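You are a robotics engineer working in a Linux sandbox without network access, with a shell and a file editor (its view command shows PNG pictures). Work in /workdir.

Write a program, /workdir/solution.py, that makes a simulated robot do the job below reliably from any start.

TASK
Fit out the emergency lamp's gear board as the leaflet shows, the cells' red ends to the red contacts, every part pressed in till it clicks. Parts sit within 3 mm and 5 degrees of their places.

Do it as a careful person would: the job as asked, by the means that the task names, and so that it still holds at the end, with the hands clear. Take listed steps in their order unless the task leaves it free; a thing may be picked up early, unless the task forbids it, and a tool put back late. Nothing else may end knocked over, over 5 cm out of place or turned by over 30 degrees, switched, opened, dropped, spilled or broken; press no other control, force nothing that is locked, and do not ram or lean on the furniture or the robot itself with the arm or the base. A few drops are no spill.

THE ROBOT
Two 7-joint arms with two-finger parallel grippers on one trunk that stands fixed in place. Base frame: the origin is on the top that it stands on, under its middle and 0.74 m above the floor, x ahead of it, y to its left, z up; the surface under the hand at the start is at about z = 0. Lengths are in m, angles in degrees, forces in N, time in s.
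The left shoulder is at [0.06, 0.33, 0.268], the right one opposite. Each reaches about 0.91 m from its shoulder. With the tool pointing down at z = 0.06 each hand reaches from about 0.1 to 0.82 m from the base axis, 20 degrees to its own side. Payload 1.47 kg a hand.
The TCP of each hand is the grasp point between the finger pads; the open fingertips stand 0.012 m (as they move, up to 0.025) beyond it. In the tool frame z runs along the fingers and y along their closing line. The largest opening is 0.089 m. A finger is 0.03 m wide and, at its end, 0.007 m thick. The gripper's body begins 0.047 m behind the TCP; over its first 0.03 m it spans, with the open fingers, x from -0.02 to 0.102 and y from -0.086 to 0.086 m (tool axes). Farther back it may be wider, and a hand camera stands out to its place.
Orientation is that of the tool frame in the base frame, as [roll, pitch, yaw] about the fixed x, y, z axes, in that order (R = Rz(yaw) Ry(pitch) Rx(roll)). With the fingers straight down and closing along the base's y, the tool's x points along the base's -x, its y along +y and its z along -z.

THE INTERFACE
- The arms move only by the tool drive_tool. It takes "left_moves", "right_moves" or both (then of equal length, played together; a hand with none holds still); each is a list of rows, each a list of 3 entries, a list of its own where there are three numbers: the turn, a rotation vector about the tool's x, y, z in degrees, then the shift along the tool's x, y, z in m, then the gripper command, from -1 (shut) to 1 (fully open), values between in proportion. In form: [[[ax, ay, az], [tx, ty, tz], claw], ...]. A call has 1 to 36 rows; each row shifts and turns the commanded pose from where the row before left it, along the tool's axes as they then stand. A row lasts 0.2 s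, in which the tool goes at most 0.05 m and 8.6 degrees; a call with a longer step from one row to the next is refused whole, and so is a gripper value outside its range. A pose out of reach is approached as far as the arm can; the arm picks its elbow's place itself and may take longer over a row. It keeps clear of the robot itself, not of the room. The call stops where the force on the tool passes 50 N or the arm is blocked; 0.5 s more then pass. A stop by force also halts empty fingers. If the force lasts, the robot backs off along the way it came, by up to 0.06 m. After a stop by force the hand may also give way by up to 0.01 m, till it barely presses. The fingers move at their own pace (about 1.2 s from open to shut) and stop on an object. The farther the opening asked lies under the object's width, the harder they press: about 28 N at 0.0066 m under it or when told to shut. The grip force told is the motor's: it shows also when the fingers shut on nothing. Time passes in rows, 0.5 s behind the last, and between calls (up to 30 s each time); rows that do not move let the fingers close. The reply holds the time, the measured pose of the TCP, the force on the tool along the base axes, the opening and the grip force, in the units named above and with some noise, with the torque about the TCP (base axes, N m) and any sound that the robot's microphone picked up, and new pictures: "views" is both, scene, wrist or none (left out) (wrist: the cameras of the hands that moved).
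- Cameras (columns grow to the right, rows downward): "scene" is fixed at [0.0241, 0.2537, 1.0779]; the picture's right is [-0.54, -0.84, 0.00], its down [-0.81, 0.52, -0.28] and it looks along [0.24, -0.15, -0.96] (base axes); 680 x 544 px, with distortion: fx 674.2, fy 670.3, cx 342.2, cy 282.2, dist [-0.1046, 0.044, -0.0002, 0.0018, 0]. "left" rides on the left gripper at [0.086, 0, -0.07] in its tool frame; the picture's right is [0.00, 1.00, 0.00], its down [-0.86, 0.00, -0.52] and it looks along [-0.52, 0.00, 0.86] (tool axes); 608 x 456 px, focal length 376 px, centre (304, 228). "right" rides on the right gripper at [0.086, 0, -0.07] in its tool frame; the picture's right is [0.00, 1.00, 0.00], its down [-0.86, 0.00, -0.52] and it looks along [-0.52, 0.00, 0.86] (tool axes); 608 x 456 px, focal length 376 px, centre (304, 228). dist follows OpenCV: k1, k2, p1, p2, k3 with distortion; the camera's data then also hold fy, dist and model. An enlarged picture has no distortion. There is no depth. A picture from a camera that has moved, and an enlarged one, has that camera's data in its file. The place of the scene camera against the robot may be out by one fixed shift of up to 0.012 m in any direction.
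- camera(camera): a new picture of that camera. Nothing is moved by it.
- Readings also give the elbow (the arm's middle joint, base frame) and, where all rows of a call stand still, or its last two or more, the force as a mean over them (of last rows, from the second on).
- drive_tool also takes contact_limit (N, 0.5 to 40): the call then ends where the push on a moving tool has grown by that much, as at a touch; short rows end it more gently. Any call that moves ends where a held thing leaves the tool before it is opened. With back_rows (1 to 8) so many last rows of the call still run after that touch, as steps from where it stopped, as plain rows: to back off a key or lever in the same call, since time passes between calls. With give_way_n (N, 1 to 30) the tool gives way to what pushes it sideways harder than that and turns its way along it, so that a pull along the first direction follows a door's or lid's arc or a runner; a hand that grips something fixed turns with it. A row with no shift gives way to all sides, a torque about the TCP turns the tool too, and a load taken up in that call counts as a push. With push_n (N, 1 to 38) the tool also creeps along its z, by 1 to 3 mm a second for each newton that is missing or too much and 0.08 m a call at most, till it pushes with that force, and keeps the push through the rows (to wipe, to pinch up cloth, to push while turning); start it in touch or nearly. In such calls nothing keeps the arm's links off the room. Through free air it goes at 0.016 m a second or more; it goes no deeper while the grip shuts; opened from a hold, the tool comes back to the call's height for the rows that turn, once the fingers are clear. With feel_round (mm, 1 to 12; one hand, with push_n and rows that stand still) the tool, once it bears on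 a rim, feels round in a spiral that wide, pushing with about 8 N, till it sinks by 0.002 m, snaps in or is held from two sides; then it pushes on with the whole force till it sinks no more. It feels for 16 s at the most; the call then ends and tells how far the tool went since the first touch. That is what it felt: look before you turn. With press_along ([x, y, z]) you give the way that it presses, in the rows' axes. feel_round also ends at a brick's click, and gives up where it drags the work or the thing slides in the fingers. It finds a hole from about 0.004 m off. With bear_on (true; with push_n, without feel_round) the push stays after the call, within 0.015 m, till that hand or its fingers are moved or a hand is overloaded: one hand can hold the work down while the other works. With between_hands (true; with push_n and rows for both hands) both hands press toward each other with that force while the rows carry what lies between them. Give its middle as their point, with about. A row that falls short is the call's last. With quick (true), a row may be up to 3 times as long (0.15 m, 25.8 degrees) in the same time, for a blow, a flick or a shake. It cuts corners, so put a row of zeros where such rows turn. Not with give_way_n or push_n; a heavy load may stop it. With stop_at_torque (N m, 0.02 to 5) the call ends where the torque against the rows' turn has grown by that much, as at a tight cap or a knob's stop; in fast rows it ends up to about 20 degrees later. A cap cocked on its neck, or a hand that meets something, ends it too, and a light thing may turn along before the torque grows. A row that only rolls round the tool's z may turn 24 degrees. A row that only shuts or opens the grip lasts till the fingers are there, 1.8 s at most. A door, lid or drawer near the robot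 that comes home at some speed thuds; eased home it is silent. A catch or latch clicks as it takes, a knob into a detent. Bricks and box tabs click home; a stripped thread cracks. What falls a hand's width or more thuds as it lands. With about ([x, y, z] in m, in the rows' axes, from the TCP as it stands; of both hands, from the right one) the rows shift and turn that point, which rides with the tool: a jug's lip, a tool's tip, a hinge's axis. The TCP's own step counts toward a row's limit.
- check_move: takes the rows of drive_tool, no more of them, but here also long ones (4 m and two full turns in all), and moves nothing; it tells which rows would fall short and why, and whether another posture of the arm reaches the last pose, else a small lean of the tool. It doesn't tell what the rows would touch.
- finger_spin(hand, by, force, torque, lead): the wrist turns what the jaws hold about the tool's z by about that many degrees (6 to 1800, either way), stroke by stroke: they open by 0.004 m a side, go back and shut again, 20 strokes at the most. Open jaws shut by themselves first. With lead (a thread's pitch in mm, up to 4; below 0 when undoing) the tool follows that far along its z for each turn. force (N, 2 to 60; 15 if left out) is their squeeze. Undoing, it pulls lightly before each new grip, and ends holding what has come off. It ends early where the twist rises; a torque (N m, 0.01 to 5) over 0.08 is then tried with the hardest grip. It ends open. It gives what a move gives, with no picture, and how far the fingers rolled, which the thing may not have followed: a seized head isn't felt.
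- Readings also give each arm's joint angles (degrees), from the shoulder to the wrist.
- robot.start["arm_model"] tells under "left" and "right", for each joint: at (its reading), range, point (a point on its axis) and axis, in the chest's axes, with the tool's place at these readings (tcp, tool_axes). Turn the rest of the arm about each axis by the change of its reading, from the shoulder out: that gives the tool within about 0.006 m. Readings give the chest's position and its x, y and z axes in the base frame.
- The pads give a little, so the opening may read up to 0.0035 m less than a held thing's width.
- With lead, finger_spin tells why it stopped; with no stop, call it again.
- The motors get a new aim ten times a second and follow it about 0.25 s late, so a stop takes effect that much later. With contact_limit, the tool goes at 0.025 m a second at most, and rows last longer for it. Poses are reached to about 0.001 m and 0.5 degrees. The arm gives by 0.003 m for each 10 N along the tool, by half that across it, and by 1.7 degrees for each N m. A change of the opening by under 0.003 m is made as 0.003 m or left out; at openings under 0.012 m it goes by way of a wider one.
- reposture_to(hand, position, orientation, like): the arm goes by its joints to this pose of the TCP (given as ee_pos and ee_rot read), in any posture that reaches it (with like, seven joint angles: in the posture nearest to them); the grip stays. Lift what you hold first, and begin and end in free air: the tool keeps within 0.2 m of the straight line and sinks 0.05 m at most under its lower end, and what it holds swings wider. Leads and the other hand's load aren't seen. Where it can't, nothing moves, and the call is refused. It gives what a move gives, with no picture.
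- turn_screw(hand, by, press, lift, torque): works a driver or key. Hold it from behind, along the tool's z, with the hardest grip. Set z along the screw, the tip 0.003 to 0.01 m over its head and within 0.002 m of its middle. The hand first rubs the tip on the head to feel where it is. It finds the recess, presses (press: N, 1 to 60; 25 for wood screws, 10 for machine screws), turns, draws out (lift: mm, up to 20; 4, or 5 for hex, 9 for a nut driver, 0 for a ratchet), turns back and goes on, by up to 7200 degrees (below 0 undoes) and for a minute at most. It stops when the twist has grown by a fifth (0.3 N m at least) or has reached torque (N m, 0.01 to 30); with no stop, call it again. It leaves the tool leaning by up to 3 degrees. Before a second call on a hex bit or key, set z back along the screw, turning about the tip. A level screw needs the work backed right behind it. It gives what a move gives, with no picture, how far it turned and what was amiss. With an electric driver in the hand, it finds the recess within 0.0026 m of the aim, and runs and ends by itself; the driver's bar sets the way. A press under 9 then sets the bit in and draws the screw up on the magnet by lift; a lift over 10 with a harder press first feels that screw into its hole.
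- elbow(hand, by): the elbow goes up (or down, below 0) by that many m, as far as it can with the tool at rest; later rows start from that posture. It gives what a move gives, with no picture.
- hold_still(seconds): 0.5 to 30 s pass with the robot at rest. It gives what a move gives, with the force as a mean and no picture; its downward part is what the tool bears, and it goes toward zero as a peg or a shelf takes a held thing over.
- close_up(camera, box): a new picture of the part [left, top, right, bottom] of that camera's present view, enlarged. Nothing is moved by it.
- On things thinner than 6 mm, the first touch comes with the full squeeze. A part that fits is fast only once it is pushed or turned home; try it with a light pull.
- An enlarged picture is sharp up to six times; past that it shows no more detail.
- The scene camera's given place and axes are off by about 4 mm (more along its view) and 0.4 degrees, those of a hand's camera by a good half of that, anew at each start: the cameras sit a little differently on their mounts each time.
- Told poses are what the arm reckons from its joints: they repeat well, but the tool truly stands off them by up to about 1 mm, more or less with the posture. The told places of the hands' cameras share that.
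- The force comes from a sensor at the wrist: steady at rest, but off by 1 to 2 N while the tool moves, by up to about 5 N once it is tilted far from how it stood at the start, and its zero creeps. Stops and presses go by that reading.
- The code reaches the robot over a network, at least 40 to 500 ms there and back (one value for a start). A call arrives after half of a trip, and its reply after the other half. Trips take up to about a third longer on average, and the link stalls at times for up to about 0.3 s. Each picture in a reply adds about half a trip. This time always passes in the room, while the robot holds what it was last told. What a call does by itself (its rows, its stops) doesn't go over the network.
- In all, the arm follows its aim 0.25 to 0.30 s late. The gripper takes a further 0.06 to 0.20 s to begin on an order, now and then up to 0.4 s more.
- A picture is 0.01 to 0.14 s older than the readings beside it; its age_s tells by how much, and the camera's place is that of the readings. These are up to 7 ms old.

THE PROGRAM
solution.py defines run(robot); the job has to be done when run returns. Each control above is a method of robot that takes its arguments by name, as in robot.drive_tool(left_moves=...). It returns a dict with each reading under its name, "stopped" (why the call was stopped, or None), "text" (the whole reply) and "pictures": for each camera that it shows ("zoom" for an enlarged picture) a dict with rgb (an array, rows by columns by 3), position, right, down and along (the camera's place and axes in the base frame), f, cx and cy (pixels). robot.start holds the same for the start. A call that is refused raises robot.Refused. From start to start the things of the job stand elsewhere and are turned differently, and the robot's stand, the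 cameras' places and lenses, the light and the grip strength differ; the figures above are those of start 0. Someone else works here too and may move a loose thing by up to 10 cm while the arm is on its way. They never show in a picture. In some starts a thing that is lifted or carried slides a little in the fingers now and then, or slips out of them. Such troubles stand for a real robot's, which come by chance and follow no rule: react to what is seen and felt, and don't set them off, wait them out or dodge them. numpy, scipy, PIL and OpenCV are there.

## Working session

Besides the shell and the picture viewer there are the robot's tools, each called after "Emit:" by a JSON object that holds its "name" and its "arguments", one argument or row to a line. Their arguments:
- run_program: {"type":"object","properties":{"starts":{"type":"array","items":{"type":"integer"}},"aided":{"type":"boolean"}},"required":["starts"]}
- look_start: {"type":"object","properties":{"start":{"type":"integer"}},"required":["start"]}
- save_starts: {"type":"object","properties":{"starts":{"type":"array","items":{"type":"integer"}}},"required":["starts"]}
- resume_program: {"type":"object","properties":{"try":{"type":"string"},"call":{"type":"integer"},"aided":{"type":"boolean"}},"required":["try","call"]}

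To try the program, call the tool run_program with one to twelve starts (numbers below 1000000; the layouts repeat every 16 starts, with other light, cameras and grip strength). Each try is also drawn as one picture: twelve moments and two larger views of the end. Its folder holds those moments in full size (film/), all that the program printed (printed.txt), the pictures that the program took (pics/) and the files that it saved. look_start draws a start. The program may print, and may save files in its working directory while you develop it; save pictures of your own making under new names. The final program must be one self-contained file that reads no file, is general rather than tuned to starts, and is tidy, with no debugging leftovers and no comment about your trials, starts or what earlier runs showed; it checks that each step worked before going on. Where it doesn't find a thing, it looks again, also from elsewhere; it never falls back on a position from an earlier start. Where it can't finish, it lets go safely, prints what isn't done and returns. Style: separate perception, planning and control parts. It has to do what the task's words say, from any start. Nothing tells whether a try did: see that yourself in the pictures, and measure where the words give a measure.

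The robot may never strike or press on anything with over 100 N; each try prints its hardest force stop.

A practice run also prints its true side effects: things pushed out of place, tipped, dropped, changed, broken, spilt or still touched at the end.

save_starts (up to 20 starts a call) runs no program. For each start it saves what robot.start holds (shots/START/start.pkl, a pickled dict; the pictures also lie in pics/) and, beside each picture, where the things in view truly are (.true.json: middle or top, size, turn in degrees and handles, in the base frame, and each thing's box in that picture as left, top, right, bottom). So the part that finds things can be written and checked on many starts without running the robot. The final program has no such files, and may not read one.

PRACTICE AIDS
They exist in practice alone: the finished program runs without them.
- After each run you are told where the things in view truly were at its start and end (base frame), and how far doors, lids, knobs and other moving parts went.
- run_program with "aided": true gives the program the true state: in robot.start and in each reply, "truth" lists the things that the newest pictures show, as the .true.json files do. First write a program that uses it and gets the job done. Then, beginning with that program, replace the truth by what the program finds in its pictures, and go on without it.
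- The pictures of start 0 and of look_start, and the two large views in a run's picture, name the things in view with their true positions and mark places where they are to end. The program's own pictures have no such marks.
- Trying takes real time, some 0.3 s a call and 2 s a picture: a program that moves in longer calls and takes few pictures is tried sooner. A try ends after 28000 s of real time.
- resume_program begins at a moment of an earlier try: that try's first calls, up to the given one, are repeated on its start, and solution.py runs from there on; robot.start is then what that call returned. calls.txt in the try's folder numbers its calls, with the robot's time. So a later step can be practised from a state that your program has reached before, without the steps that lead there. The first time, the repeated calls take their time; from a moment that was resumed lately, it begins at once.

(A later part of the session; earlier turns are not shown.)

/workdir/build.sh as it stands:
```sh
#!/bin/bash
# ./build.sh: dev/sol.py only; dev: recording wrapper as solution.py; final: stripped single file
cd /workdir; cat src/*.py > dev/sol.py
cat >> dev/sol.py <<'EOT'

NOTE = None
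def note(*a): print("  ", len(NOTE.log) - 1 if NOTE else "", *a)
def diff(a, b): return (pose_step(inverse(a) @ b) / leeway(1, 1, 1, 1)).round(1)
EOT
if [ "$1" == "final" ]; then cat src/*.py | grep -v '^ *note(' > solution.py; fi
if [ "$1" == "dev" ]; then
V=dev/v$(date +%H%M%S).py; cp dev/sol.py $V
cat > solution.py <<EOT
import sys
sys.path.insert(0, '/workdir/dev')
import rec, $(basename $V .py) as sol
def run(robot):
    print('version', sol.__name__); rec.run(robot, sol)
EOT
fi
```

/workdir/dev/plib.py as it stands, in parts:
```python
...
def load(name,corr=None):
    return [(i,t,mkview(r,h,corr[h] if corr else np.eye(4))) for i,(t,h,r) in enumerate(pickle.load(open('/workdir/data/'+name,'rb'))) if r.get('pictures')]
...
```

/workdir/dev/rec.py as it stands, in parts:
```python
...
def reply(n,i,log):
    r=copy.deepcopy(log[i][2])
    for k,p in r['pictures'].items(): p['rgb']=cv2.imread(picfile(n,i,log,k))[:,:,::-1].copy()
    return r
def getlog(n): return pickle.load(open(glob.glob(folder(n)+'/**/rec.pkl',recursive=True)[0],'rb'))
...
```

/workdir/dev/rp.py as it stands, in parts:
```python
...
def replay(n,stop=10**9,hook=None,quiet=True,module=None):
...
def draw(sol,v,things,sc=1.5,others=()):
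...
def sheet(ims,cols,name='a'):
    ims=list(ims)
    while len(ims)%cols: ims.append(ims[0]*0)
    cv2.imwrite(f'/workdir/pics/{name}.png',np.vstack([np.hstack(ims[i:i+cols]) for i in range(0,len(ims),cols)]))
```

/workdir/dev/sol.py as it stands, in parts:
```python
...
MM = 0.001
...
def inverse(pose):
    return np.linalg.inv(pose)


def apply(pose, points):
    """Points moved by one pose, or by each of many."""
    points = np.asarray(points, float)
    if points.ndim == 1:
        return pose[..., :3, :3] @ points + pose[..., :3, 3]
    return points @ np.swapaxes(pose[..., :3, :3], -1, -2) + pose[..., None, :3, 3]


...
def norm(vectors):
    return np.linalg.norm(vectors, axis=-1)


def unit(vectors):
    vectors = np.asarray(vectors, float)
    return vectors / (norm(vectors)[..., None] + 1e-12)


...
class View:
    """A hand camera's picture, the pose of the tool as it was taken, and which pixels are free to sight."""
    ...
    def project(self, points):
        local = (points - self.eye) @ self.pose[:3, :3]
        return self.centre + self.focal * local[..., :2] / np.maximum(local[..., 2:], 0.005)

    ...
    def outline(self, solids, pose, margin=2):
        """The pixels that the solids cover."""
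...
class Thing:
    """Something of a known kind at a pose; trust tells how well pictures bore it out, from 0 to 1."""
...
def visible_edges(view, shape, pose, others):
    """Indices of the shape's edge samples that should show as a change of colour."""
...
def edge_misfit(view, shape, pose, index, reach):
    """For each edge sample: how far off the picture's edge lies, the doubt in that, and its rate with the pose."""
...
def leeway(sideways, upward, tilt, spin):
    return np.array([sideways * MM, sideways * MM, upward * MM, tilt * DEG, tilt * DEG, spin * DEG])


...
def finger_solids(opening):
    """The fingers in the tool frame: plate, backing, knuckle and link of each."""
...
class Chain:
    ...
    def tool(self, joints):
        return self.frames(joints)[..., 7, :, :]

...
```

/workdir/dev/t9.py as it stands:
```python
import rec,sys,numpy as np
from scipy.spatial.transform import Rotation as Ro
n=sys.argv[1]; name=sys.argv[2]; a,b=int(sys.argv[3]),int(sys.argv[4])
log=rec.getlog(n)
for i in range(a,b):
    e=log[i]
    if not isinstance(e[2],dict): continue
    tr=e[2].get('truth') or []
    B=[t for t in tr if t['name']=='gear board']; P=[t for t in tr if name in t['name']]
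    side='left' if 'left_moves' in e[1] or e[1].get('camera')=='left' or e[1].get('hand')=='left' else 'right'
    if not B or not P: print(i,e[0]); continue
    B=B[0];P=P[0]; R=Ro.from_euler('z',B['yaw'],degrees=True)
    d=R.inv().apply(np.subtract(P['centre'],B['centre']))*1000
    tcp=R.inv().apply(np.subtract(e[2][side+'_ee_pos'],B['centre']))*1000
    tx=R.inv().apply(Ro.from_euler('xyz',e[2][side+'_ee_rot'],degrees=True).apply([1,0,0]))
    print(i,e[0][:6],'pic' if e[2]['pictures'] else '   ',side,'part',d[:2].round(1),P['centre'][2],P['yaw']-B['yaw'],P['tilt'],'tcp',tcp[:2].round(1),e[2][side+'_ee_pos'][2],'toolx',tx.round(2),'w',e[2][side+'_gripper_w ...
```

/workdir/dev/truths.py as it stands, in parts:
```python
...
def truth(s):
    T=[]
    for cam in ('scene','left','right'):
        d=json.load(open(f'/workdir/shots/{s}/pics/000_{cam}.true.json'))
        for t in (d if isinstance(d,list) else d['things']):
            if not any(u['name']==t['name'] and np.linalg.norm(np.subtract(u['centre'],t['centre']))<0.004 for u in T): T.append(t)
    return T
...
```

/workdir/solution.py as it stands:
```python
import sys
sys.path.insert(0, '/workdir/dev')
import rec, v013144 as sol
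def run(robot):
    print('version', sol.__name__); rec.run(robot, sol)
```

```bash
cd /workdir/dev && sed -i "s/    if not B or not P: print/    if not B or not P or side+'_ee_pos' not in e[2]: print/" t9.py; python t9.py 22.1 narrow 472 500; python t9.py 22.6 narrow 468 490; python t9.py 21 narrow 475 486
```

```text
472 drive_     left part [ 95.3 -43.5] 0.033 0.0 2 tcp [ 89.9 -43.2] 0.0615 toolx [0.97 0.   0.24] w 0.016 [0.16, 0.107]
473 close_up
474 drive_     left part [ 95.3 -43.5] 0.029 0.0 1 tcp [ 89.5 -43.3] 0.058 toolx [0.97 0.   0.25] w 0.016 [0.16, 0.107]
475 drive_     left part [ 96.3 -43.4] 0.027 0.0 1 tcp [ 90. -43.] 0.056 toolx [0.97 0.   0.26] w 0.016 [0.16, 0.107]
476 drive_     left part [ 97.2 -42.3] 0.023 0.0 1 tcp [ 91.  -42.6] 0.052 toolx [0.96 0.   0.27] w 0.016 [0.16, 0.107]
477 drive_     left part [ 97.2 -42.3] 0.023 0.0 1 tcp [ 91.1 -42.6] 0.052 toolx [0.97 0.   0.26] w 0.016 [0.16, 0.107]
478 drive_     left part [ 95.3 -43.5] 0.032 0.0 1 tcp [ 89.3 -43.6] 0.061 toolx [0.97 0.   0.26] w 0.016 [0.16, 0.107]
479 close_up
480 drive_     left part [ 95.2 -42.5] 0.029 0.0 1 tcp [ 89.7 -42.4] 0.0574 toolx [0.97 0.   0.26] w 0.016 [0.16, 0.107]
481 drive_     left part [ 95.2 -42.5] 0.027 0.0 1 tcp [ 89.7 -42.5] 0.056 toolx [0.97 0.   0.26] w 0.016 [0.16, 0.107]
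482 drive_     left part [ 96.3 -43.4] 0.027 0.0 1 tcp [ 90.1 -43.3] 0.055 toolx [0.96 0.01 0.27] w 0.016 [0.16, 0.107]
483 drive_     left part [ 96.3 -43.4] 0.027 0.0 0 tcp [ 90.4 -43.4] 0.0551 toolx [0.96 0.   0.27] w 0.016 [0.16, 0.107]
484 drive_     left part [ 95.3 -43.5] 0.032 0.0 0 tcp [ 89.5 -43.2] 0.0609 toolx [0.96 0.   0.27] w 0.016 [0.16, 0.107]
485 close_up
486 drive_     left part [ 96.3 -43.4] 0.029 0.0 0 tcp [ 90.2 -43.1] 0.0575 toolx [0.96 0.   0.27] w 0.016 [0.16, 0.107]
487 drive_     left part [ 95.3 -43.5] 0.027 0.0 0 tcp [ 89.4 -43.5] 0.0558 toolx [0.96 0.   0.27] w 0.016 [0.16, 0.107]
488 drive_     left part [ 96.3 -44.4] 0.027 0.0 0 tcp [ 89.8 -43.7] 0.0554 toolx [0.96 0.01 0.27] w 0.016 [0.16, 0.107]
489 drive_     left part [ 96.3 -43.4] 0.027 0.0 0 tcp [ 90.  -43.8] 0.0554 toolx [0.96 0.   0.26] w 0.016 [0.16, 0.107]
490 drive_     left part [ 97.2 -42.3] 0.023 0.0 1 tcp [ 90.5 -42.3] 0.0518 toolx [0.96 0.   0.28] w 0.016 [0.16, 0.107]
491 drive_     left part [ 95.2 -42.5] 0.032 0.0 0 tcp [ 89.6 -42.9] 0.0603 toolx [ 0.96 -0.    0.26] w 0.016 [0.16, 0.107]
492 close_up
493 drive_     left part [ 95.2 -42.5] 0.029 0.0 0 tcp [ 89.3 -42.9] 0.0576 toolx [ 0.96 -0.    0.26] w 0.016 [0.16, 0.107]
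494 drive_     left part [ 95.3 -43.5] 0.027 0.0 0 tcp [ 89.5 -43. ] 0.056 toolx [ 0.96 -0.    0.27] w 0.016 [0.16, 0.107]
495 drive_     left part [ 96.3 -43.4] 0.027 0.0 1 tcp [ 90.2 -43.2] 0.055 toolx [0.96 0.   0.27] w 0.016 [0.16, 0.107]
496 drive_     left part [ 96.3 -43.4] 0.027 0.0 1 tcp [ 90.4 -43.3] 0.055 toolx [0.97 0.   0.26] w 0.016 [0.16, 0.107]
497 drive_     left part [ 97.2 -42.3] 0.022 0.0 1 tcp [ 91.7 -42.9] 0.0507 toolx [0.97 0.   0.26] w 0.016 [0.16, 0.107]
498 drive_     left part [ 97.2 -42.3] 0.022 0.0 0 tcp [ 91.8 -42.9] 0.0506 toolx [0.97 0.   0.26] w 0.0208 [0.16, 0.107]
499 drive_     left part [ 97.2 -42.3] 0.022 0.0 0 tcp [ 91.5 -42.6] 0.0964 toolx [0.97 0.   0.26] w 0.0208 [0.16, 0.107]
468 drive_     right part [ 98.1 -43.6] 0.031 180.0 1 tcp [ 98.1 -43.9] 0.0586 toolx [-1.    0.    0.02] w 0.016 [0.327, 0.124]
469 close_up
470 drive_     right part [ 99.1 -43.5] 0.029 180.0 0 tcp [ 98.2 -44.2] 0.0559 toolx [-1.    0.    0.01] w 0.016 [0.327, 0.124]
471 drive_     right part [ 97.1 -43.8] 0.026 180.0 0 tcp [ 96.9 -43.6] 0.0535 toolx [-1.    0.    0.01] w 0.016 [0.327, 0.124]
472 drive_     right part [ 97.1 -43.8] 0.024 180.0 0 tcp [ 97.3 -44.6] 0.051 toolx [-1.    0.    0.02] w 0.016 [0.327, 0.124]
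473 drive_     right part [ 97.1 -43.8] 0.024 180.0 0 tcp [ 96.9 -44.3] 0.0518 toolx [-1.    0.    0.01] w 0.016 [0.327, 0.124]
474 drive_     right part [ 97.1 -43.8] 0.025 180.0 0 tcp [ 97.1 -44.1] 0.0525 toolx [-1.    0.    0.01] w 0.016 [0.327, 0.124]
475 close_up
476 drive_     right part [ 99.1 -43.5] 0.029 180.0 0 tcp [ 98.5 -43.8] 0.0564 toolx [-1.    0.    0.01] w 0.016 [0.327, 0.124]
477 drive_     right part [ 99.1 -43.5] 0.028 180.0 0 tcp [ 98.6 -44.3] 0.0549 toolx [-1.    0.    0.01] w 0.016 [0.327, 0.124]
478 drive_     right part [ 99.1 -43.5] 0.031 180.0 0 tcp [ 98.7 -44.2] 0.0583 toolx [-1.    0.    0.01] w 0.016 [0.327, 0.124]
479 close_up
480 drive_     right part [ 99.1 -43.5] 0.028 180.0 1 tcp [ 98.4 -44.1] 0.0553 toolx [-1.  0. -0.] w 0.016 [0.327, 0.124]
481 drive_     right part [ 98.1 -43.6] 0.027 180.0 1 tcp [ 97.1 -44. ] 0.054 toolx [-1.  0. -0.] w 0.016 [0.327, 0.124]
482 drive_     right part [ 97.1 -43.8] 0.023 180.0 0 tcp [ 96.3 -44.8] 0.0507 toolx [-1.    0.    0.01] w 0.016 [0.327, 0.123]
483 drive_     right part [ 97.1 -43.8] 0.024 180.0 1 tcp [ 96.2 -44.5] 0.0517 toolx [-1.  0.  0.] w 0.016 [0.327, 0.123]
484 drive_     right part [ 97.  -43.4] 0.023 179.0 1 tcp [ 96.6 -43.3] 0.0506 toolx [-1.    0.01  0.02] w 0.016 [0.327, 0.121]
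485 drive_     right part [ 96.3 -45.5] 0.031 179.0 0 tcp [ 95.3 -45.4] 0.0585 toolx [-1.    0.02  0.  ] w 0.016 [0.327, 0.121]
486 close_up
487 drive_     right part [ 98.  -43.2] 0.028 179.0 0 tcp [ 97.8 -43.5] 0.0554 toolx [-1.    0.01  0.01] w 0.016 [0.327, 0.121]
488 drive_     right part [ 98.  -43.2] 0.027 179.0 0 tcp [ 97.3 -43.4] 0.0545 toolx [-1.    0.01  0.01] w 0.016 [0.327, 0.121]
489 drive_     right part [ 97.  -43.4] 0.023 180.0 1 tcp [ 96.  -43.9] 0.0507 toolx [-1.    0.01 -0.01] w 0.016 [0.328, 0.121]
475 drive_     left part [ 96.9 -42.1] 0.033 0.0 1 tcp [ 97.3 -42.8] 0.0582 toolx [ 1.    0.01 -0.01] w 0.016 [0.38, 0.031]
476 close_up
477 drive_     left part [ 96.9 -42.1] 0.03 0.0 1 tcp [ 97.2 -42.5] 0.0549 toolx [ 1.    0.01 -0.01] w 0.016 [0.38, 0.031]
478 drive_     left part [ 96.8 -41.1] 0.026 0.0 1 tcp [ 97.6 -42.1] 0.0518 toolx [ 1.    0.01 -0.01] w 0.016 [0.38, 0.031]
479 drive_     left part [ 97.  -43.1] 0.033 0.0 1 tcp [ 97.7 -43.3] 0.0582 toolx [ 1.    0.01 -0.01] w 0.016 [0.38, 0.031]
480 close_up
481 drive_     left part [ 96.8 -41.1] 0.03 0.0 1 tcp [ 97.3 -42.3] 0.0551 toolx [ 1.    0.01 -0.01] w 0.016 [0.38, 0.031]
482 drive_     left part [ 96.9 -42.1] 0.026 0.0 1 tcp [ 97.8 -42.6] 0.0516 toolx [ 1.    0.01 -0.01] w 0.016 [0.38, 0.031]
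483 drive_     left part [ 97.  -43.5] 0.023 2.0 2 tcp [ 97.8 -44.4] 0.0489 toolx [ 1.    0.03 -0.02] w 0.016 [0.378, 0.03]
484 drive_     left part [ 97.  -43.5] 0.023 2.0 0 tcp [ 97.9 -44.4] 0.0488 toolx [ 1.    0.03 -0.03] w 0.0208 [0.378, 0.03]
485 drive_     left part [ 97.  -43.5] 0.023 2.0 0 tcp [ 97.8 -44.6] 0.0927 toolx [ 1.    0.03 -0.02] w 0.0208 [0.378, 0.03]
```

```bash
cd /workdir/dev && cat > t10.py <<'E'
import rp,sys,pickle,numpy as np,cv2
sol,job,fits=rp.replay('22.1',480)
F=[f for f in fits if f[2].kind.name.startswith('narrow') and f[0] in (465,473,479)]
ims=[]
seen=set()
for f in F:
    if f[0] in seen: continue
    seen.add(f[0]); v=f[1]; t=f[3]
    print(f[0],t.place,t.trust,v.focal)
    im=rp.draw(sol,v,[t],sc=3); u=(v.project(t.place)*3).astype(int)
    raw=cv2.resize(v.image[:,:,::-1].clip(0,255).astype(np.uint8),None,fx=3,fy=3,interpolation=cv2.INTER_CUBIC)
    for I in (raw,im):
        I=cv2.copyMakeBorder(I,400,400,400,400,0); ims.append(cv2.resize(I[u[1]:u[1]+800,u[0]:u[0]+800],(560,560),interpolation=cv2.INTER_AREA))
rp.sheet(ims[0::2]+ims[1::2],3)
E
python t10.py
```

```text
465 [ 0.2286448  -0.29370794  0.01631583] 0.8487394957983193 1476.3
473 [0.209817   0.20028684 0.0346785 ] 0.9615384615384616 1017.0
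479 [0.21001766 0.2002513  0.03439356] 0.9807692307692307 1012.5
```

View /workdir/pics/a.png

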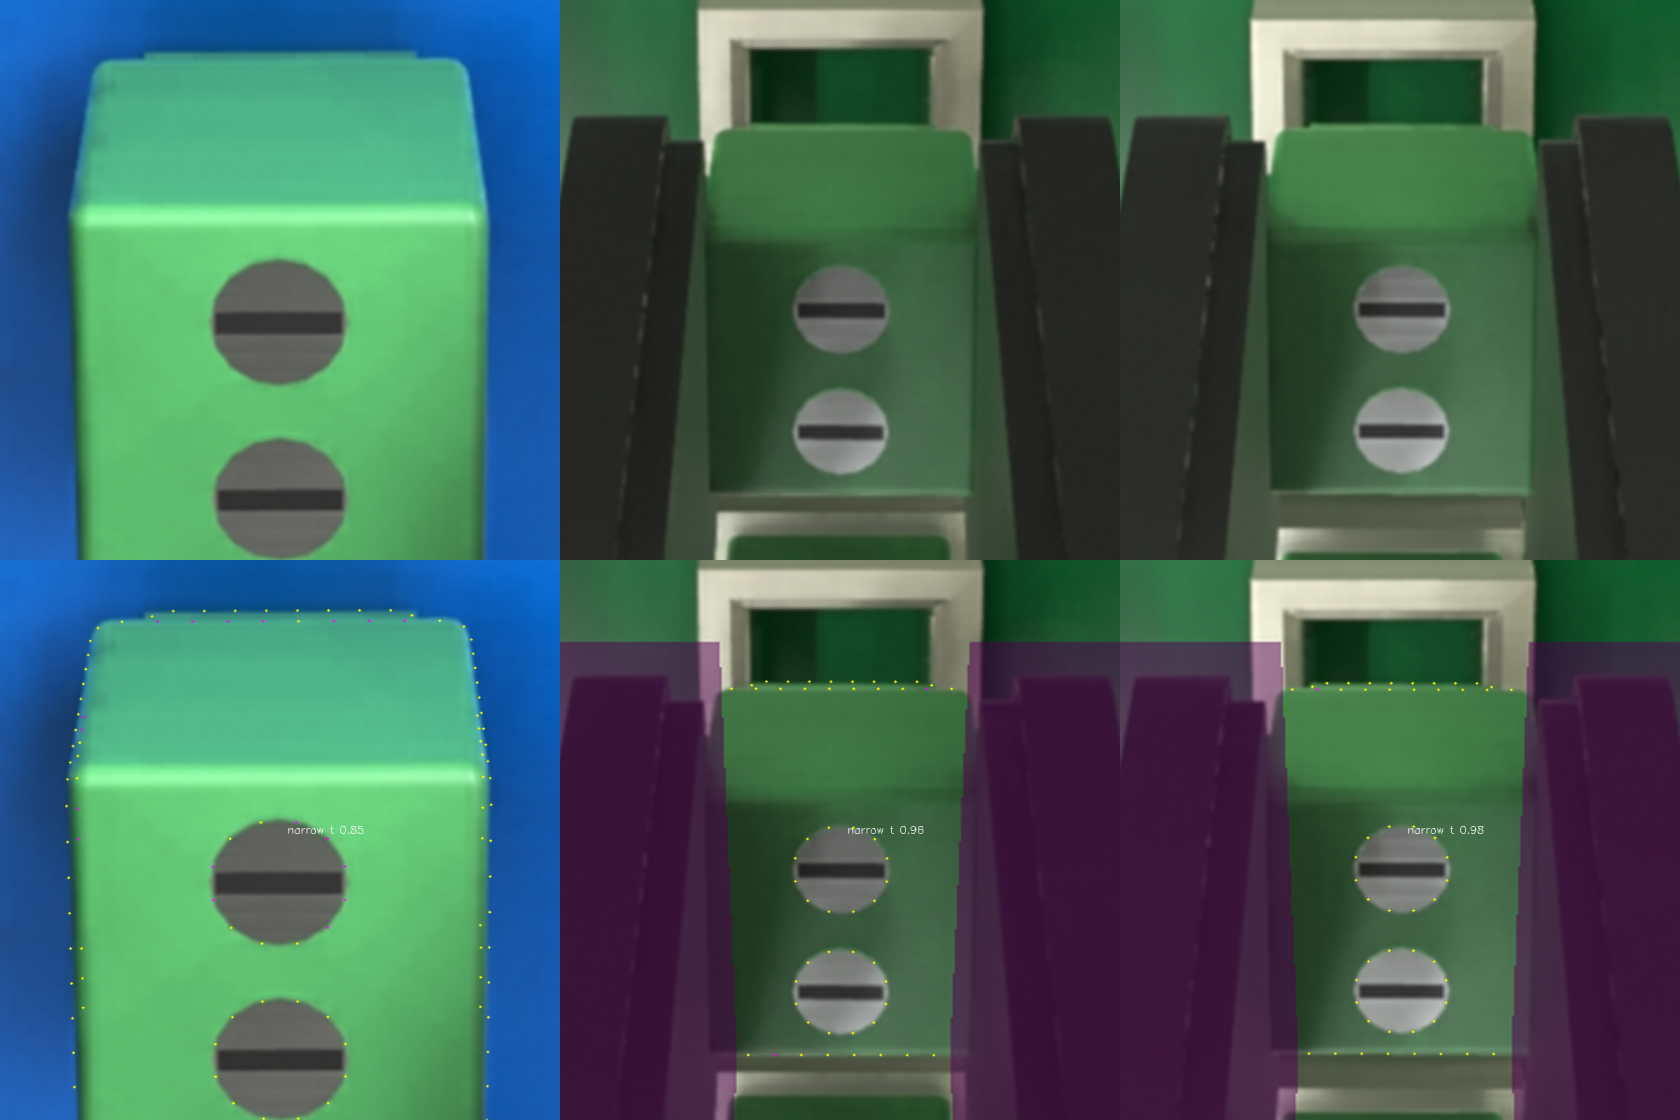

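```bash
cd /workdir/dev && cat truths.py | head -30; cat > t11.py <<'E'
import rp,rec,sys,pickle,numpy as np,cv2,linecache
NAMES={'cell':'battery cell','clamp bar':'cell clamp bar','relay':'plug-in relay','button cap':'test button cap'}
out=[]
for n in sys.argv[1:]:
    log=rec.getlog(n); keep=[]
    def hook(sol,job,R):
        old=sol.fit
        def fit(views,thing,lee,reach,others=(),**k):
            r=old(views,thing,lee,reach,others,**k)
            fn=sys._getframe(1).f_code.co_name
            i=len(R.log)-1
            if fn in('pick_up','lower_into') or (fn=='tried' and not any(x['i']==i and x['fn']==fn for x in keep)) or (fn=='<listcomp>' and sys._getframe(2).f_code.co_name=='detect' and thing.kind is sol.SEATS[job.bench.steps_done].kind) or (fn=='detect' and thing.kind is sol.SEATS[job.bench.steps_done].kind):
                v=views[-1]; j=i
                while not log[j][2].get('truth') or log[j][0]=='close_up': j-=1
                name=NAMES.get(thing.kind.name,thing.kind.name)
                T=[t for t in log[j][2]['truth'] if t['name']==name]
                T=min(T,key=lambda t:np.linalg.norm(t['centre']-r.place)) if T else None
                arm=job.active
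                keep.append(dict(run=n,i=i,fn=fn,kind=thing.kind.name,before=thing.pose,after=r.pose,trust=r.trust,truth=T,tool=v.tool,mount=arm.mount,width=arm.width,steps=job.bench.steps_done,board=job.bench.board.pose if job.bench.board else None,side=arm.side))
            return r
        sol.fit=fit
    sol,job,fits=rp.replay(n,hook=hook)
    out+=keep
    import importlib; importlib.reload(sol)
pickle.dump(out,open('/workdir/data/fits_'+'_'.join(sys.argv[1:])+'.pkl','wb'))
E
(python t11.py 22.1 & python t11.py 22.6; wait); python t11.py 21; ls ../data
```

```text
import json,glob,numpy as np
def truth(s):
    T=[]
    for cam in ('scene','left','right'):
        d=json.load(open(f'/workdir/shots/{s}/pics/000_{cam}.true.json'))
        for t in (d if isinstance(d,list) else d['things']):
            if not any(u['name']==t['name'] and np.linalg.norm(np.subtract(u['centre'],t['centre']))<0.004 for u in T): T.append(t)
    return T
if __name__=='__main__':
    for s in range(16):
        T=truth(s); o=[]
        for t in T:
            n={'gear board':'B','battery cell':'c','cell clamp bar':'bar','test button cap':'cap','component tray':'T','cell rack':'R'}.get(t['name'])
            if n: o.append(f"{n}({t['centre'][0]:.2f},{t['centre'][1]:.2f},{t['yaw']:.0f}{',t%d'%t['tilt'] if t['tilt'] else ''})")
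        print(s,len(T),' '.join(o))
board4.pkl
boardfit.pkl
fingers.pkl
fits_21.pkl
fits_22.1.pkl
fits_22.6.pkl
he14.pkl
parts4.pkl
phys14.pkl
tray6.pkl
trunk.pkl
```

```bash
cd /workdir/dev && cat > t12.py <<'E'
import pickle,numpy as np,sys,glob
np.set_printoptions(suppress=True,linewidth=200)
D=[x for f in sys.argv[1:] for x in pickle.load(open(f,'rb'))]
import collections
kinds=list(dict.fromkeys(x['kind'] for x in D))
for k in kinds:
    print(k)
    for fn in ('pick_up','tried','lower_into'):
        rows=[]
        for x in D:
            if x['kind']==k and x['fn']==fn and x['truth'] and x['trust']>0.5:
                h=x['tool'][:3,0]*[1,1,0]; h/=np.linalg.norm(h); A=np.array([h,np.cross([0,0,1],h),[0,0,1]])
                e=A@(x['after'][:3,3]-x['truth']['centre'])*1000; b=A@(x['before'][:3,3]-x['truth']['centre'])*1000
                if np.abs(e).max()<8: rows.append((x['run'],x['side'][0],x['i'],b.round(1),e.round(1),x['truth']['centre'][2]))
        if fn=='pick_up':
            for r in rows: print('   ',*r)
        elif rows:
            for run in dict.fromkeys(r[:2] for r in rows): print('   ',fn,run,np.mean([r[4] for r in rows if r[:2]==run],0).round(1),sum(r[:2]==run for r in rows))
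E
python t12.py ../data/fits_2*.pkl; python - <<'E'
import sys; sys.path.insert(0,'/workdir/dev')
import truths,collections
Z=collections.defaultdict(collections.Counter)
for s in range(36):
    for t in truths.truth(s): Z[t['name']][(t['foot_top_z'][0],t['centre'][2],t['tilt'])]+=1
for k,v in Z.items(): print(k,v.most_common(8))
E
```

```text
cell
    21 l 28 [0.2 0.1 1.1] [-0.1 -0.   0.5] 0.009
    21 r 84 [2.2 0.6 2.1] [2.  0.4 1.6] 0.009
    21 r 115 [ 1.3 -0.5  0.8] [ 1.4 -0.3  0.1] 0.009
    22.1 r 19 [ 1.2 -0.4  1.3] [ 1.4 -0.2  0.4] 0.009
    22.1 l 41 [ 2.1 -0.4  3.8] [ 1.7 -0.3  2.2] 0.009
    22.1 l 75 [1.6 0.5 2.7] [1.1 0.1 1.3] 0.009
    22.1 l 110 [ 1.1 -0.   2.9] [1.1 0.1 1.4] 0.009
    22.6 r 22 [0.6 0.1 1.6] [-0.   0.2  0.3] 0.009
    22.6 l 62 [ 1.1 -0.5  0.8] [ 0.9 -0.5  0.5] 0.013
    22.6 l 107 [1.2 0.5 0.9] [1.3 0.5 0.4] 0.009
    22.6 l 144 [1.9 0.5 1.6] [2.  0.5 1.2] 0.009
    tried ('21', 'l') [ 0.2 -0.9  0.6] 2
    tried ('21', 'r') [ 1.2 -0.   0.7] 4
    tried ('22.1', 'l') [1.5 0.2 1.6] 6
    tried ('22.6', 'l') [0.8 0.2 0.5] 6
gear board
clamp bar
    21 l 147 [-0.  -0.6  1.2] [ 0.1 -0.5  0.5] 0.005
    22.1 l 142 [ 1.1 -0.   2.2] [ 1.  -0.2  0.9] 0.005
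    22.6 l 173 [1.3 0.5 1. ] [1.4 0.7 0.3] 0.005
    tried ('21', 'l') [-0.4 -0.1  0.9] 4
    tried ('22.1', 'l') [ 0.6 -0.2  0.9] 2
    tried ('22.6', 'l') [0.4 0.2 0.3] 2
charger module
    21 r 186 [ 4.2 -0.1  0.4] [4.  0.  0.1] 0.019
    22.1 r 183 [-0.  -0.  -0.5] [-0.1 -0.1 -0.3] 0.019
    22.6 r 205 [ 1.9  0.2 -2.1] [ 1.8  0.5 -1. ] 0.019
    tried ('21', 'r') [2.4 0.4 0.4] 2
    tried ('22.1', 'r') [ 0.4 -0.1  0.5] 2
    tried ('22.6', 'r') [ 1.   0.2 -0.3] 2
relay
    21 r 216 [-0.4  0.4 -1.4] [ 0.3  0.3 -0.5] 0.019
    21 r 247 [-0.5 -0.2 -1.2] [-0.1  0.2 -0.7] 0.019
    22.1 l 218 [-0.4 -0.4 -0.2] [-0.6 -0.6 -0.2] 0.019
    22.1 l 250 [-0.4 -0.4 -0.5] [-0.  -0.1 -0.3] 0.019
    22.6 r 236 [0.3 0.4 0.2] [0.1 0.4 0.1] 0.019
    22.6 r 268 [-0.1  0.3  0.4] [0.1 0.3 0.3] 0.019
    tried ('21', 'r') [0.1 0.4 0.1] 4
    tried ('22.1', 'l') [-0.3  0.  -0.3] 4
    tried ('22.6', 'r') [-0.1  0.4 -0.2] 4
mains fuse
    21 r 277 [-0.1 -0.3 -0.2] [-0.2 -0.  -0.5] 0.016
    22.1 r 290 [ 0.  -0.5 -0.4] [ 0.1 -0.4 -0.7] 0.016
    22.6 r 298 [0.7 0.5 1. ] [0.6 0.3 0.1] 0.016
    tried ('21', 'r') [-0.   0.2  0.2] 2
    tried ('22.1', 'r') [ 1.  -0.   0.3] 2
    tried ('22.6', 'r') [-0.4  0.2  0.2] 2
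battery fuse
    21 l 315 [-0.2 -0.9  0.2] [-0.2 -0.9 -0.1] 0.016
    22.1 r 324 [ 0.9 -0.1  0.8] [ 0.6 -0.4 -0.1] 0.016
    22.6 l 334 [ 0.6  0.7 -0.1] [ 0.5  1.  -0.3] 0.016
    tried ('21', 'l') [ 0.4 -0.6  0.8] 2
    tried ('22.1', 'r') [0.3 0.2 0.4] 2
    tried ('22.6', 'l') [ 0.7 -0.2  1.3] 2
button cap
    21 l 346 [ 0.6 -0.2  1.7] [ 0.7 -0.5  0.9] 0.007
    22.1 l 366 [ 1.1 -0.2  1.4] [1.1 0.  0.4] 0.007
    22.6 l 366 [0.6 0.2 1.2] [0.6 0.5 0.5] 0.007
    tried ('21', 'l') [ 0.3 -0.2  0.6] 2
    tried ('22.1', 'l') [ 0.6  0.  -0.1] 2
    tried ('22.6', 'l') [ 0.6 -0.5  0.4] 2
medium terminal block
    21 l 369 [ 0.5 -0.8  0.3] [ 0.2 -0.9  0.1] 0.015
    21 r 401 [-0.2 -0.1 -0.1] [ 0.  -0.3 -0.1] 0.011
    22.1 r 398 [-0.  -0.6 -0.3] [ 0.4 -0.6 -0.1] 0.015
    22.6 l 397 [0.1 1.  0.5] [0.  1.3 0.3] 0.015
    tried ('21', 'l') [ 0.2 -0.2 -0.1] 1
    tried ('21', 'r') [ 0.6  0.4 -0. ] 2
    tried ('22.1', 'r') [ 0.8 -0.4  0.2] 2
    tried ('22.6', 'l') [ 0.1 -0.2  0.3] 2
wide terminal block
    21 r 430 [-0.1  0.7 -1. ] [ 0.3  0.7 -0.7] 0.015
    22.1 r 429 [-0.5 -0.7 -0.6] [-0.1 -0.7 -0.5] 0.015
    22.6 l 428 [-0.   0.4 -0.1] [-0.   0.8 -0.2] 0.015
    tried ('21', 'r') [-0.4 -0.  -0.3] 4
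    tried ('22.1', 'r') [ 0.4  0.  -0.3] 1
    tried ('22.6', 'l') [-0.8 -0.  -0.4] 2
narrow terminal block
    21 l 468 [ 1.  -0.3  1.1] [ 1.4 -0.2  0.7] 0.015
    22.1 l 465 [0.4 0.3 1.4] [0.7 0.6 1.3] 0.015
    22.6 r 461 [ 0.6 -0.7  1.4] [ 0.6 -0.5  0.9] 0.015
    22.6 r 505 [1.5 0.2 2.4] [1.4 0.  1.7] 0.011
    tried ('21', 'l') [ 1.1 -0.3  1.5] 3
    tried ('22.1', 'l') [1.4 0.2 2. ] 5
    tried ('22.6', 'r') [1.4 0.7 2.1] 10
gear board [((0.0, 0.022, 0), 36)]
charger module [((0.004, 0.019, 0), 36)]
plug-in relay [((0.004, 0.019, 0), 72)]
mains fuse [((0.004, 0.016, 0), 36)]
battery fuse [((0.004, 0.016, 0), 36)]
narrow terminal block [((0.004, 0.015, 0), 32)]
medium terminal block [((0.004, 0.015, 0), 36)]
wide terminal block [((0.004, 0.015, 0), 36)]
battery cell [((0.0, 0.009, 0), 84), ((-0.002, 0.009, 166), 3), ((0.004, 0.013, 0), 3), ((0.0, 0.011, 5), 2), ((0.0, 0.011, 4), 2), ((0.003, 0.013, 7), 2), ((-0.002, 0.009, 17), 2), ((0.0, 0.009, 2), 2)]
cell clamp bar [((0.0, 0.005, 0), 34)]
test button cap [((0.0, 0.007, 0), 31)]
leaflet [((0.0, 0.133, 0), 36)]
cell rack [((0.0, 0.005, 0), 24)]
component tray [((0.0, 0.006, 0), 21)]
reflector cup [((0.004, 0.021, 0), 2)]
```

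```bash
cd /workdir/dev && cat > grab.py <<'E'
"""store low-look and in-hand views with truth for calibration: python grab.py RUN"""
import rp,rec,sys,pickle,numpy as np,cv2
NAMES={'cell':'battery cell','clamp bar':'cell clamp bar','relay':'plug-in relay','button cap':'test button cap'}
n=sys.argv[1]; log=rec.getlog(n); keep={}
def hook(sol,job,R):
    old=sol.fit
    def fit(views,thing,lee,reach,others=(),**k):
        r=old(views,thing,lee,reach,others,**k)
        fn=sys._getframe(1).f_code.co_name; i=len(R.log)-1
        if fn in('pick_up','tried') and i not in keep:
            v=views[-1]; j=i
            while not log[j][2].get('truth') or log[j][0]=='close_up': j-=1
            name=NAMES.get(thing.kind.name,thing.kind.name)
            T=[t for t in log[j][2]['truth'] if t['name']==name]
            T=min(T,key=lambda t:np.linalg.norm(t['centre']-r.place)) if T else None
            arm=job.active
            keep[i]=dict(run=n,i=i,fn=fn,kind=thing.kind.name,before=thing.pose,after=r.pose,trust=r.trust,truth=T,tcp=v.tool[:3,3],mount=arm.mount,width=arm.width,side=arm.side,zoom=log[i][0]=='close_up')
        return r
    sol.fit=fit
sol,job,fits=rp.replay(n,hook=hook)
pickle.dump(list(keep.values()),open(f'/workdir/data/views_{n}.pkl','wb'))
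E
(python grab.py 22.1 & python grab.py 22.6; wait); python grab.py 21
cat > vlib.py <<'E'
import rec,pickle,glob,numpy as np,sol
from functools import lru_cache
np.set_printoptions(suppress=True,linewidth=200)
getlog=lru_cache(None)(rec.getlog)
def entries(): return [x for f in sorted(glob.glob('/workdir/data/views_*.pkl')) for x in pickle.load(open(f,'rb'))]
def view(x):
    r=rec.reply(x['run'],x['i'],getlog(x['run'])); p=list(r['pictures'].values())[0]
    v=sol.View(p,x['tcp'],x['mount']); v.free&=~v.outline(sol.finger_solids(x['width']),v.tool,int(0.001*v.focal/0.11)); return v
KIND={k.name:k for k in sol.KINDS}
E
cd .. && ./build.sh && cd dev && cat > t13.py <<'E'
from vlib import *
import sys,collections
from sol import *
for x in entries():
    if sys.argv[1] in x['kind'] and x['fn']=='pick_up' and x['trust']>0.5:
        v=view(x); k=KIND[x['kind']]; p=x['after'].copy(); sight=unit(p[:3,3]-v.eye); p[:3,3]+=sight*(x['truth']['centre'][2]-p[2,3])/sight[2]
        t=fit([v],Thing(k,p),leeway(1,0.01,0.3,2),1*MM); s=k.shape
        idx=visible_edges(v,s,t.pose,[]); m,d,_=edge_misfit(v,s,t.pose,idx,0.7*MM)
        print(x['run'],x['kind'],round(t.trust,2),'eye',(apply(inverse(t.pose),v.eye)/MM).round())
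        G=collections.defaultdict(list)
        for i,mm,dd in zip(idx,m,d):
            if np.isfinite(mm): G[(s.edge_owner[i],tuple(np.rint(s.edge_outward[i]*1.2).astype(int)[:3 if s.edge_owner[i]<2 else 2]))].append((mm/MM,dd/MM))
        for o in sorted({g[0] for g in G}):
            print('    ',o,s.solids[o].colour,' '.join(f"{''.join('-0+'[c+1] for c in g[1])}:{np.median([a for a,b in G[g]]):+.2f}({len(G[g])})" for g in sorted(G) if g[0]==o and (len(G[g])>2 or 0 in g[1] and o>1)))
E
python t13.py "terminal"
```

```text
21 medium terminal block 0.95 eye [87. -0. 96.]
     0 mint 0-0:-0.03(26) 00+:-0.08(10) 0+0:-0.02(26)
     1 mint +00:-0.05(8)
     2 grey -0:+0.09(2) 0-:+0.04(2) 0+:+0.05(2) +0:-0.08(2)
     3 grey -0:+0.05(2) 0-:+0.04(2) 0+:+0.04(2) +0:-0.03(2)
     4 grey -0:+0.00(2) 0-:+0.03(2) 0+:+0.04(2) +0:-0.00(2)
     9 black 0-:+0.30(2) +-:+0.14(4)
21 medium terminal block 0.84 eye [-87.  -1.  96.]
     0 mint 0-0:-0.00(24) 00+:-0.05(10) 0+0:-0.01(25)
     1 mint -00:-0.03(8)
     2 grey -0:+0.01(2) 0-:+0.02(2) 0+:+0.04(2) +0:-0.01(2)
     3 grey -0:-0.04(2) 0-:+0.03(2) 0+:+0.04(2) +0:+0.05(2)
     4 grey -0:-0.10(2) 0-:+0.03(2) 0+:+0.04(2) +0:+0.09(2)
21 wide terminal block 0.92 eye [-86.   0.  96.]
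     0 mint 0-0:-0.05(31) 00+:-0.27(10) 0+0:-0.05(30)
     1 mint -00:-0.20(8)
     2 grey -0:+0.05(2) 0-:+0.04(2) 0+:+0.03(2) +0:-0.06(2)
     3 grey -0:+0.01(2) 0-:+0.02(2) 0+:+0.02(2) +0:-0.02(2)
     4 grey -0:-0.02(2) 0-:+0.03(2) 0+:+0.03(2) +0:+0.03(2)
     5 grey -0:-0.06(2) 0-:+0.03(2) 0+:+0.04(2) +0:+0.05(2)
21 narrow terminal block 1.0 eye [-88.  -0.  97.]
     0 mint 0-0:-0.04(20) 00+:+0.09(10) 0+0:-0.04(20)
     1 mint -00:+0.10(8)
     2 grey -0:-0.01(2) 0-:+0.05(2) 0+:+0.01(2) +0:+0.02(2)
     3 grey -0:-0.07(2) 0-:+0.03(2) 0+:+0.04(2) +0:+0.07(2)
     4 black --:-0.01(4) 0-:+0.23(2)
     5 black -+:+0.12(4) 0+:+0.26(2)
22.1 medium terminal block 0.98 eye [87.  1. 94.]
     0 mint 0-0:-0.02(26) 00+:-0.05(10) 0+0:-0.02(26)
     1 mint +00:-0.01(8)
     2 grey -0:+0.17(2) 0-:+0.08(2) 0+:+0.06(2) +0:-0.11(2)
     3 grey -0:+0.10(2) 0-:+0.07(2) 0+:+0.06(2) +0:-0.03(2)
     4 grey -0:+0.02(2) 0-:+0.06(2) 0+:+0.06(2) +0:+0.03(2)
     9 black 0-:+0.35(2) +-:+0.20(3)
     10 black 0+:+0.25(2) ++:+0.15(3)
22.1 wide terminal block 0.93 eye [-86.  -0.  94.]
     0 mint 0-0:-0.04(31) 00+:-0.29(10) 0+0:-0.04(31)
     1 mint -00:-0.15(8)
     2 grey -0:+0.03(2) 0-:+0.01(2) 0+:+0.09(2) +0:-0.02(2)
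     3 grey -0:+0.02(2) 0-:+0.03(2) 0+:+0.08(2) +0:+0.00(2)
     4 grey -0:-0.02(2) 0-:+0.04(2) 0+:+0.07(2) +0:+0.03(2)
     5 grey -0:-0.05(2) 0-:+0.06(2) 0+:+0.06(2) +0:+0.06(2)
22.1 narrow terminal block 0.85 eye [-59.   1. 118.]
     0 mint -00:+0.47(10) 0-0:+0.01(20) 0+0:+0.00(20) +00:+0.23(10)
     1 mint -00:+0.02(8)
     2 grey -0:+0.02(2) 0-:-0.00(1) 0+:-0.03(1) +0:+0.00(2)
     3 grey -0:-0.06(2) 0-:-0.01(2) 0+:-0.02(2) +0:+0.08(2)
     4 black --:+0.32(3) 0-:+0.36(1)
     5 black -+:+0.21(4) 0+:+0.32(3)
     6 black 0-:+0.43(3)
     7 black 0+:+0.31(3)
22.6 medium terminal block 0.95 eye [86. -0. 95.]
     0 mint 0-0:-0.03(26) 00+:-0.04(10) 0+0:-0.02(26)
     1 mint +00:-0.02(8)
     2 grey -0:+0.11(2) 0-:+0.04(2) 0+:+0.04(2) +0:-0.12(2)
     3 grey -0:+0.06(2) 0-:+0.04(2) 0+:+0.03(2) +0:-0.05(2)
     4 grey -0:+0.00(2) 0-:+0.02(2) 0+:+0.04(2) +0:+0.00(2)
     9 black 0-:+0.33(2) +-:+0.18(4)
22.6 wide terminal block 0.97 eye [-85.  -0.  94.]
     0 mint 0-0:-0.02(31) 00+:-0.26(10) 0+0:-0.02(31)
     1 mint -00:-0.18(8)
     2 grey -0:+0.04(2) 0-:+0.02(2) 0+:+0.06(2) +0:-0.06(2)
     3 grey -0:+0.01(2) 0-:+0.03(2) 0+:+0.05(2) +0:-0.01(2)
     4 grey -0:-0.04(2) 0-:+0.03(2) 0+:+0.05(2) +0:+0.04(2)
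     5 grey -0:-0.09(2) 0-:+0.05(2) 0+:+0.03(2) +0:+0.09(2)
     6 black 0-:+0.41(1)
     7 black -+:+0.23(4) 0+:+0.32(1)
22.6 narrow terminal block 0.95 eye [-87.  -1.  95.]
     0 mint 0-0:-0.04(20) 00+:+0.06(10) 0+0:-0.06(20)
     1 mint -00:+0.10(8)
     2 grey -0:+0.02(2) 0-:+0.07(2) 0+:+0.04(2) +0:+0.04(2)
     3 grey -0:-0.06(2) 0-:+0.03(2) 0+:+0.07(2) +0:+0.13(2)
     4 black --:+0.02(4) 0-:+0.28(3)
     5 black -+:+0.02(4) 0+:+0.22(2)
     6 black 0-:+0.41(3)
22.6 narrow terminal block 0.77 eye [87.  2. 97.]
     0 mint 0-0:-0.02(17) 00+:+0.14(9) 0+0:-0.02(16)
     1 mint +00:+0.17(8)
     2 grey -0:+0.16(2) 0-:+0.11(2) 0+:+0.00(2) +0:-0.10(2)
     3 grey -0:+0.09(2) 0-:+0.07(2) 0+:+0.05(2) +0:-0.03(2)
     5 black 0+:+0.33(3)
```

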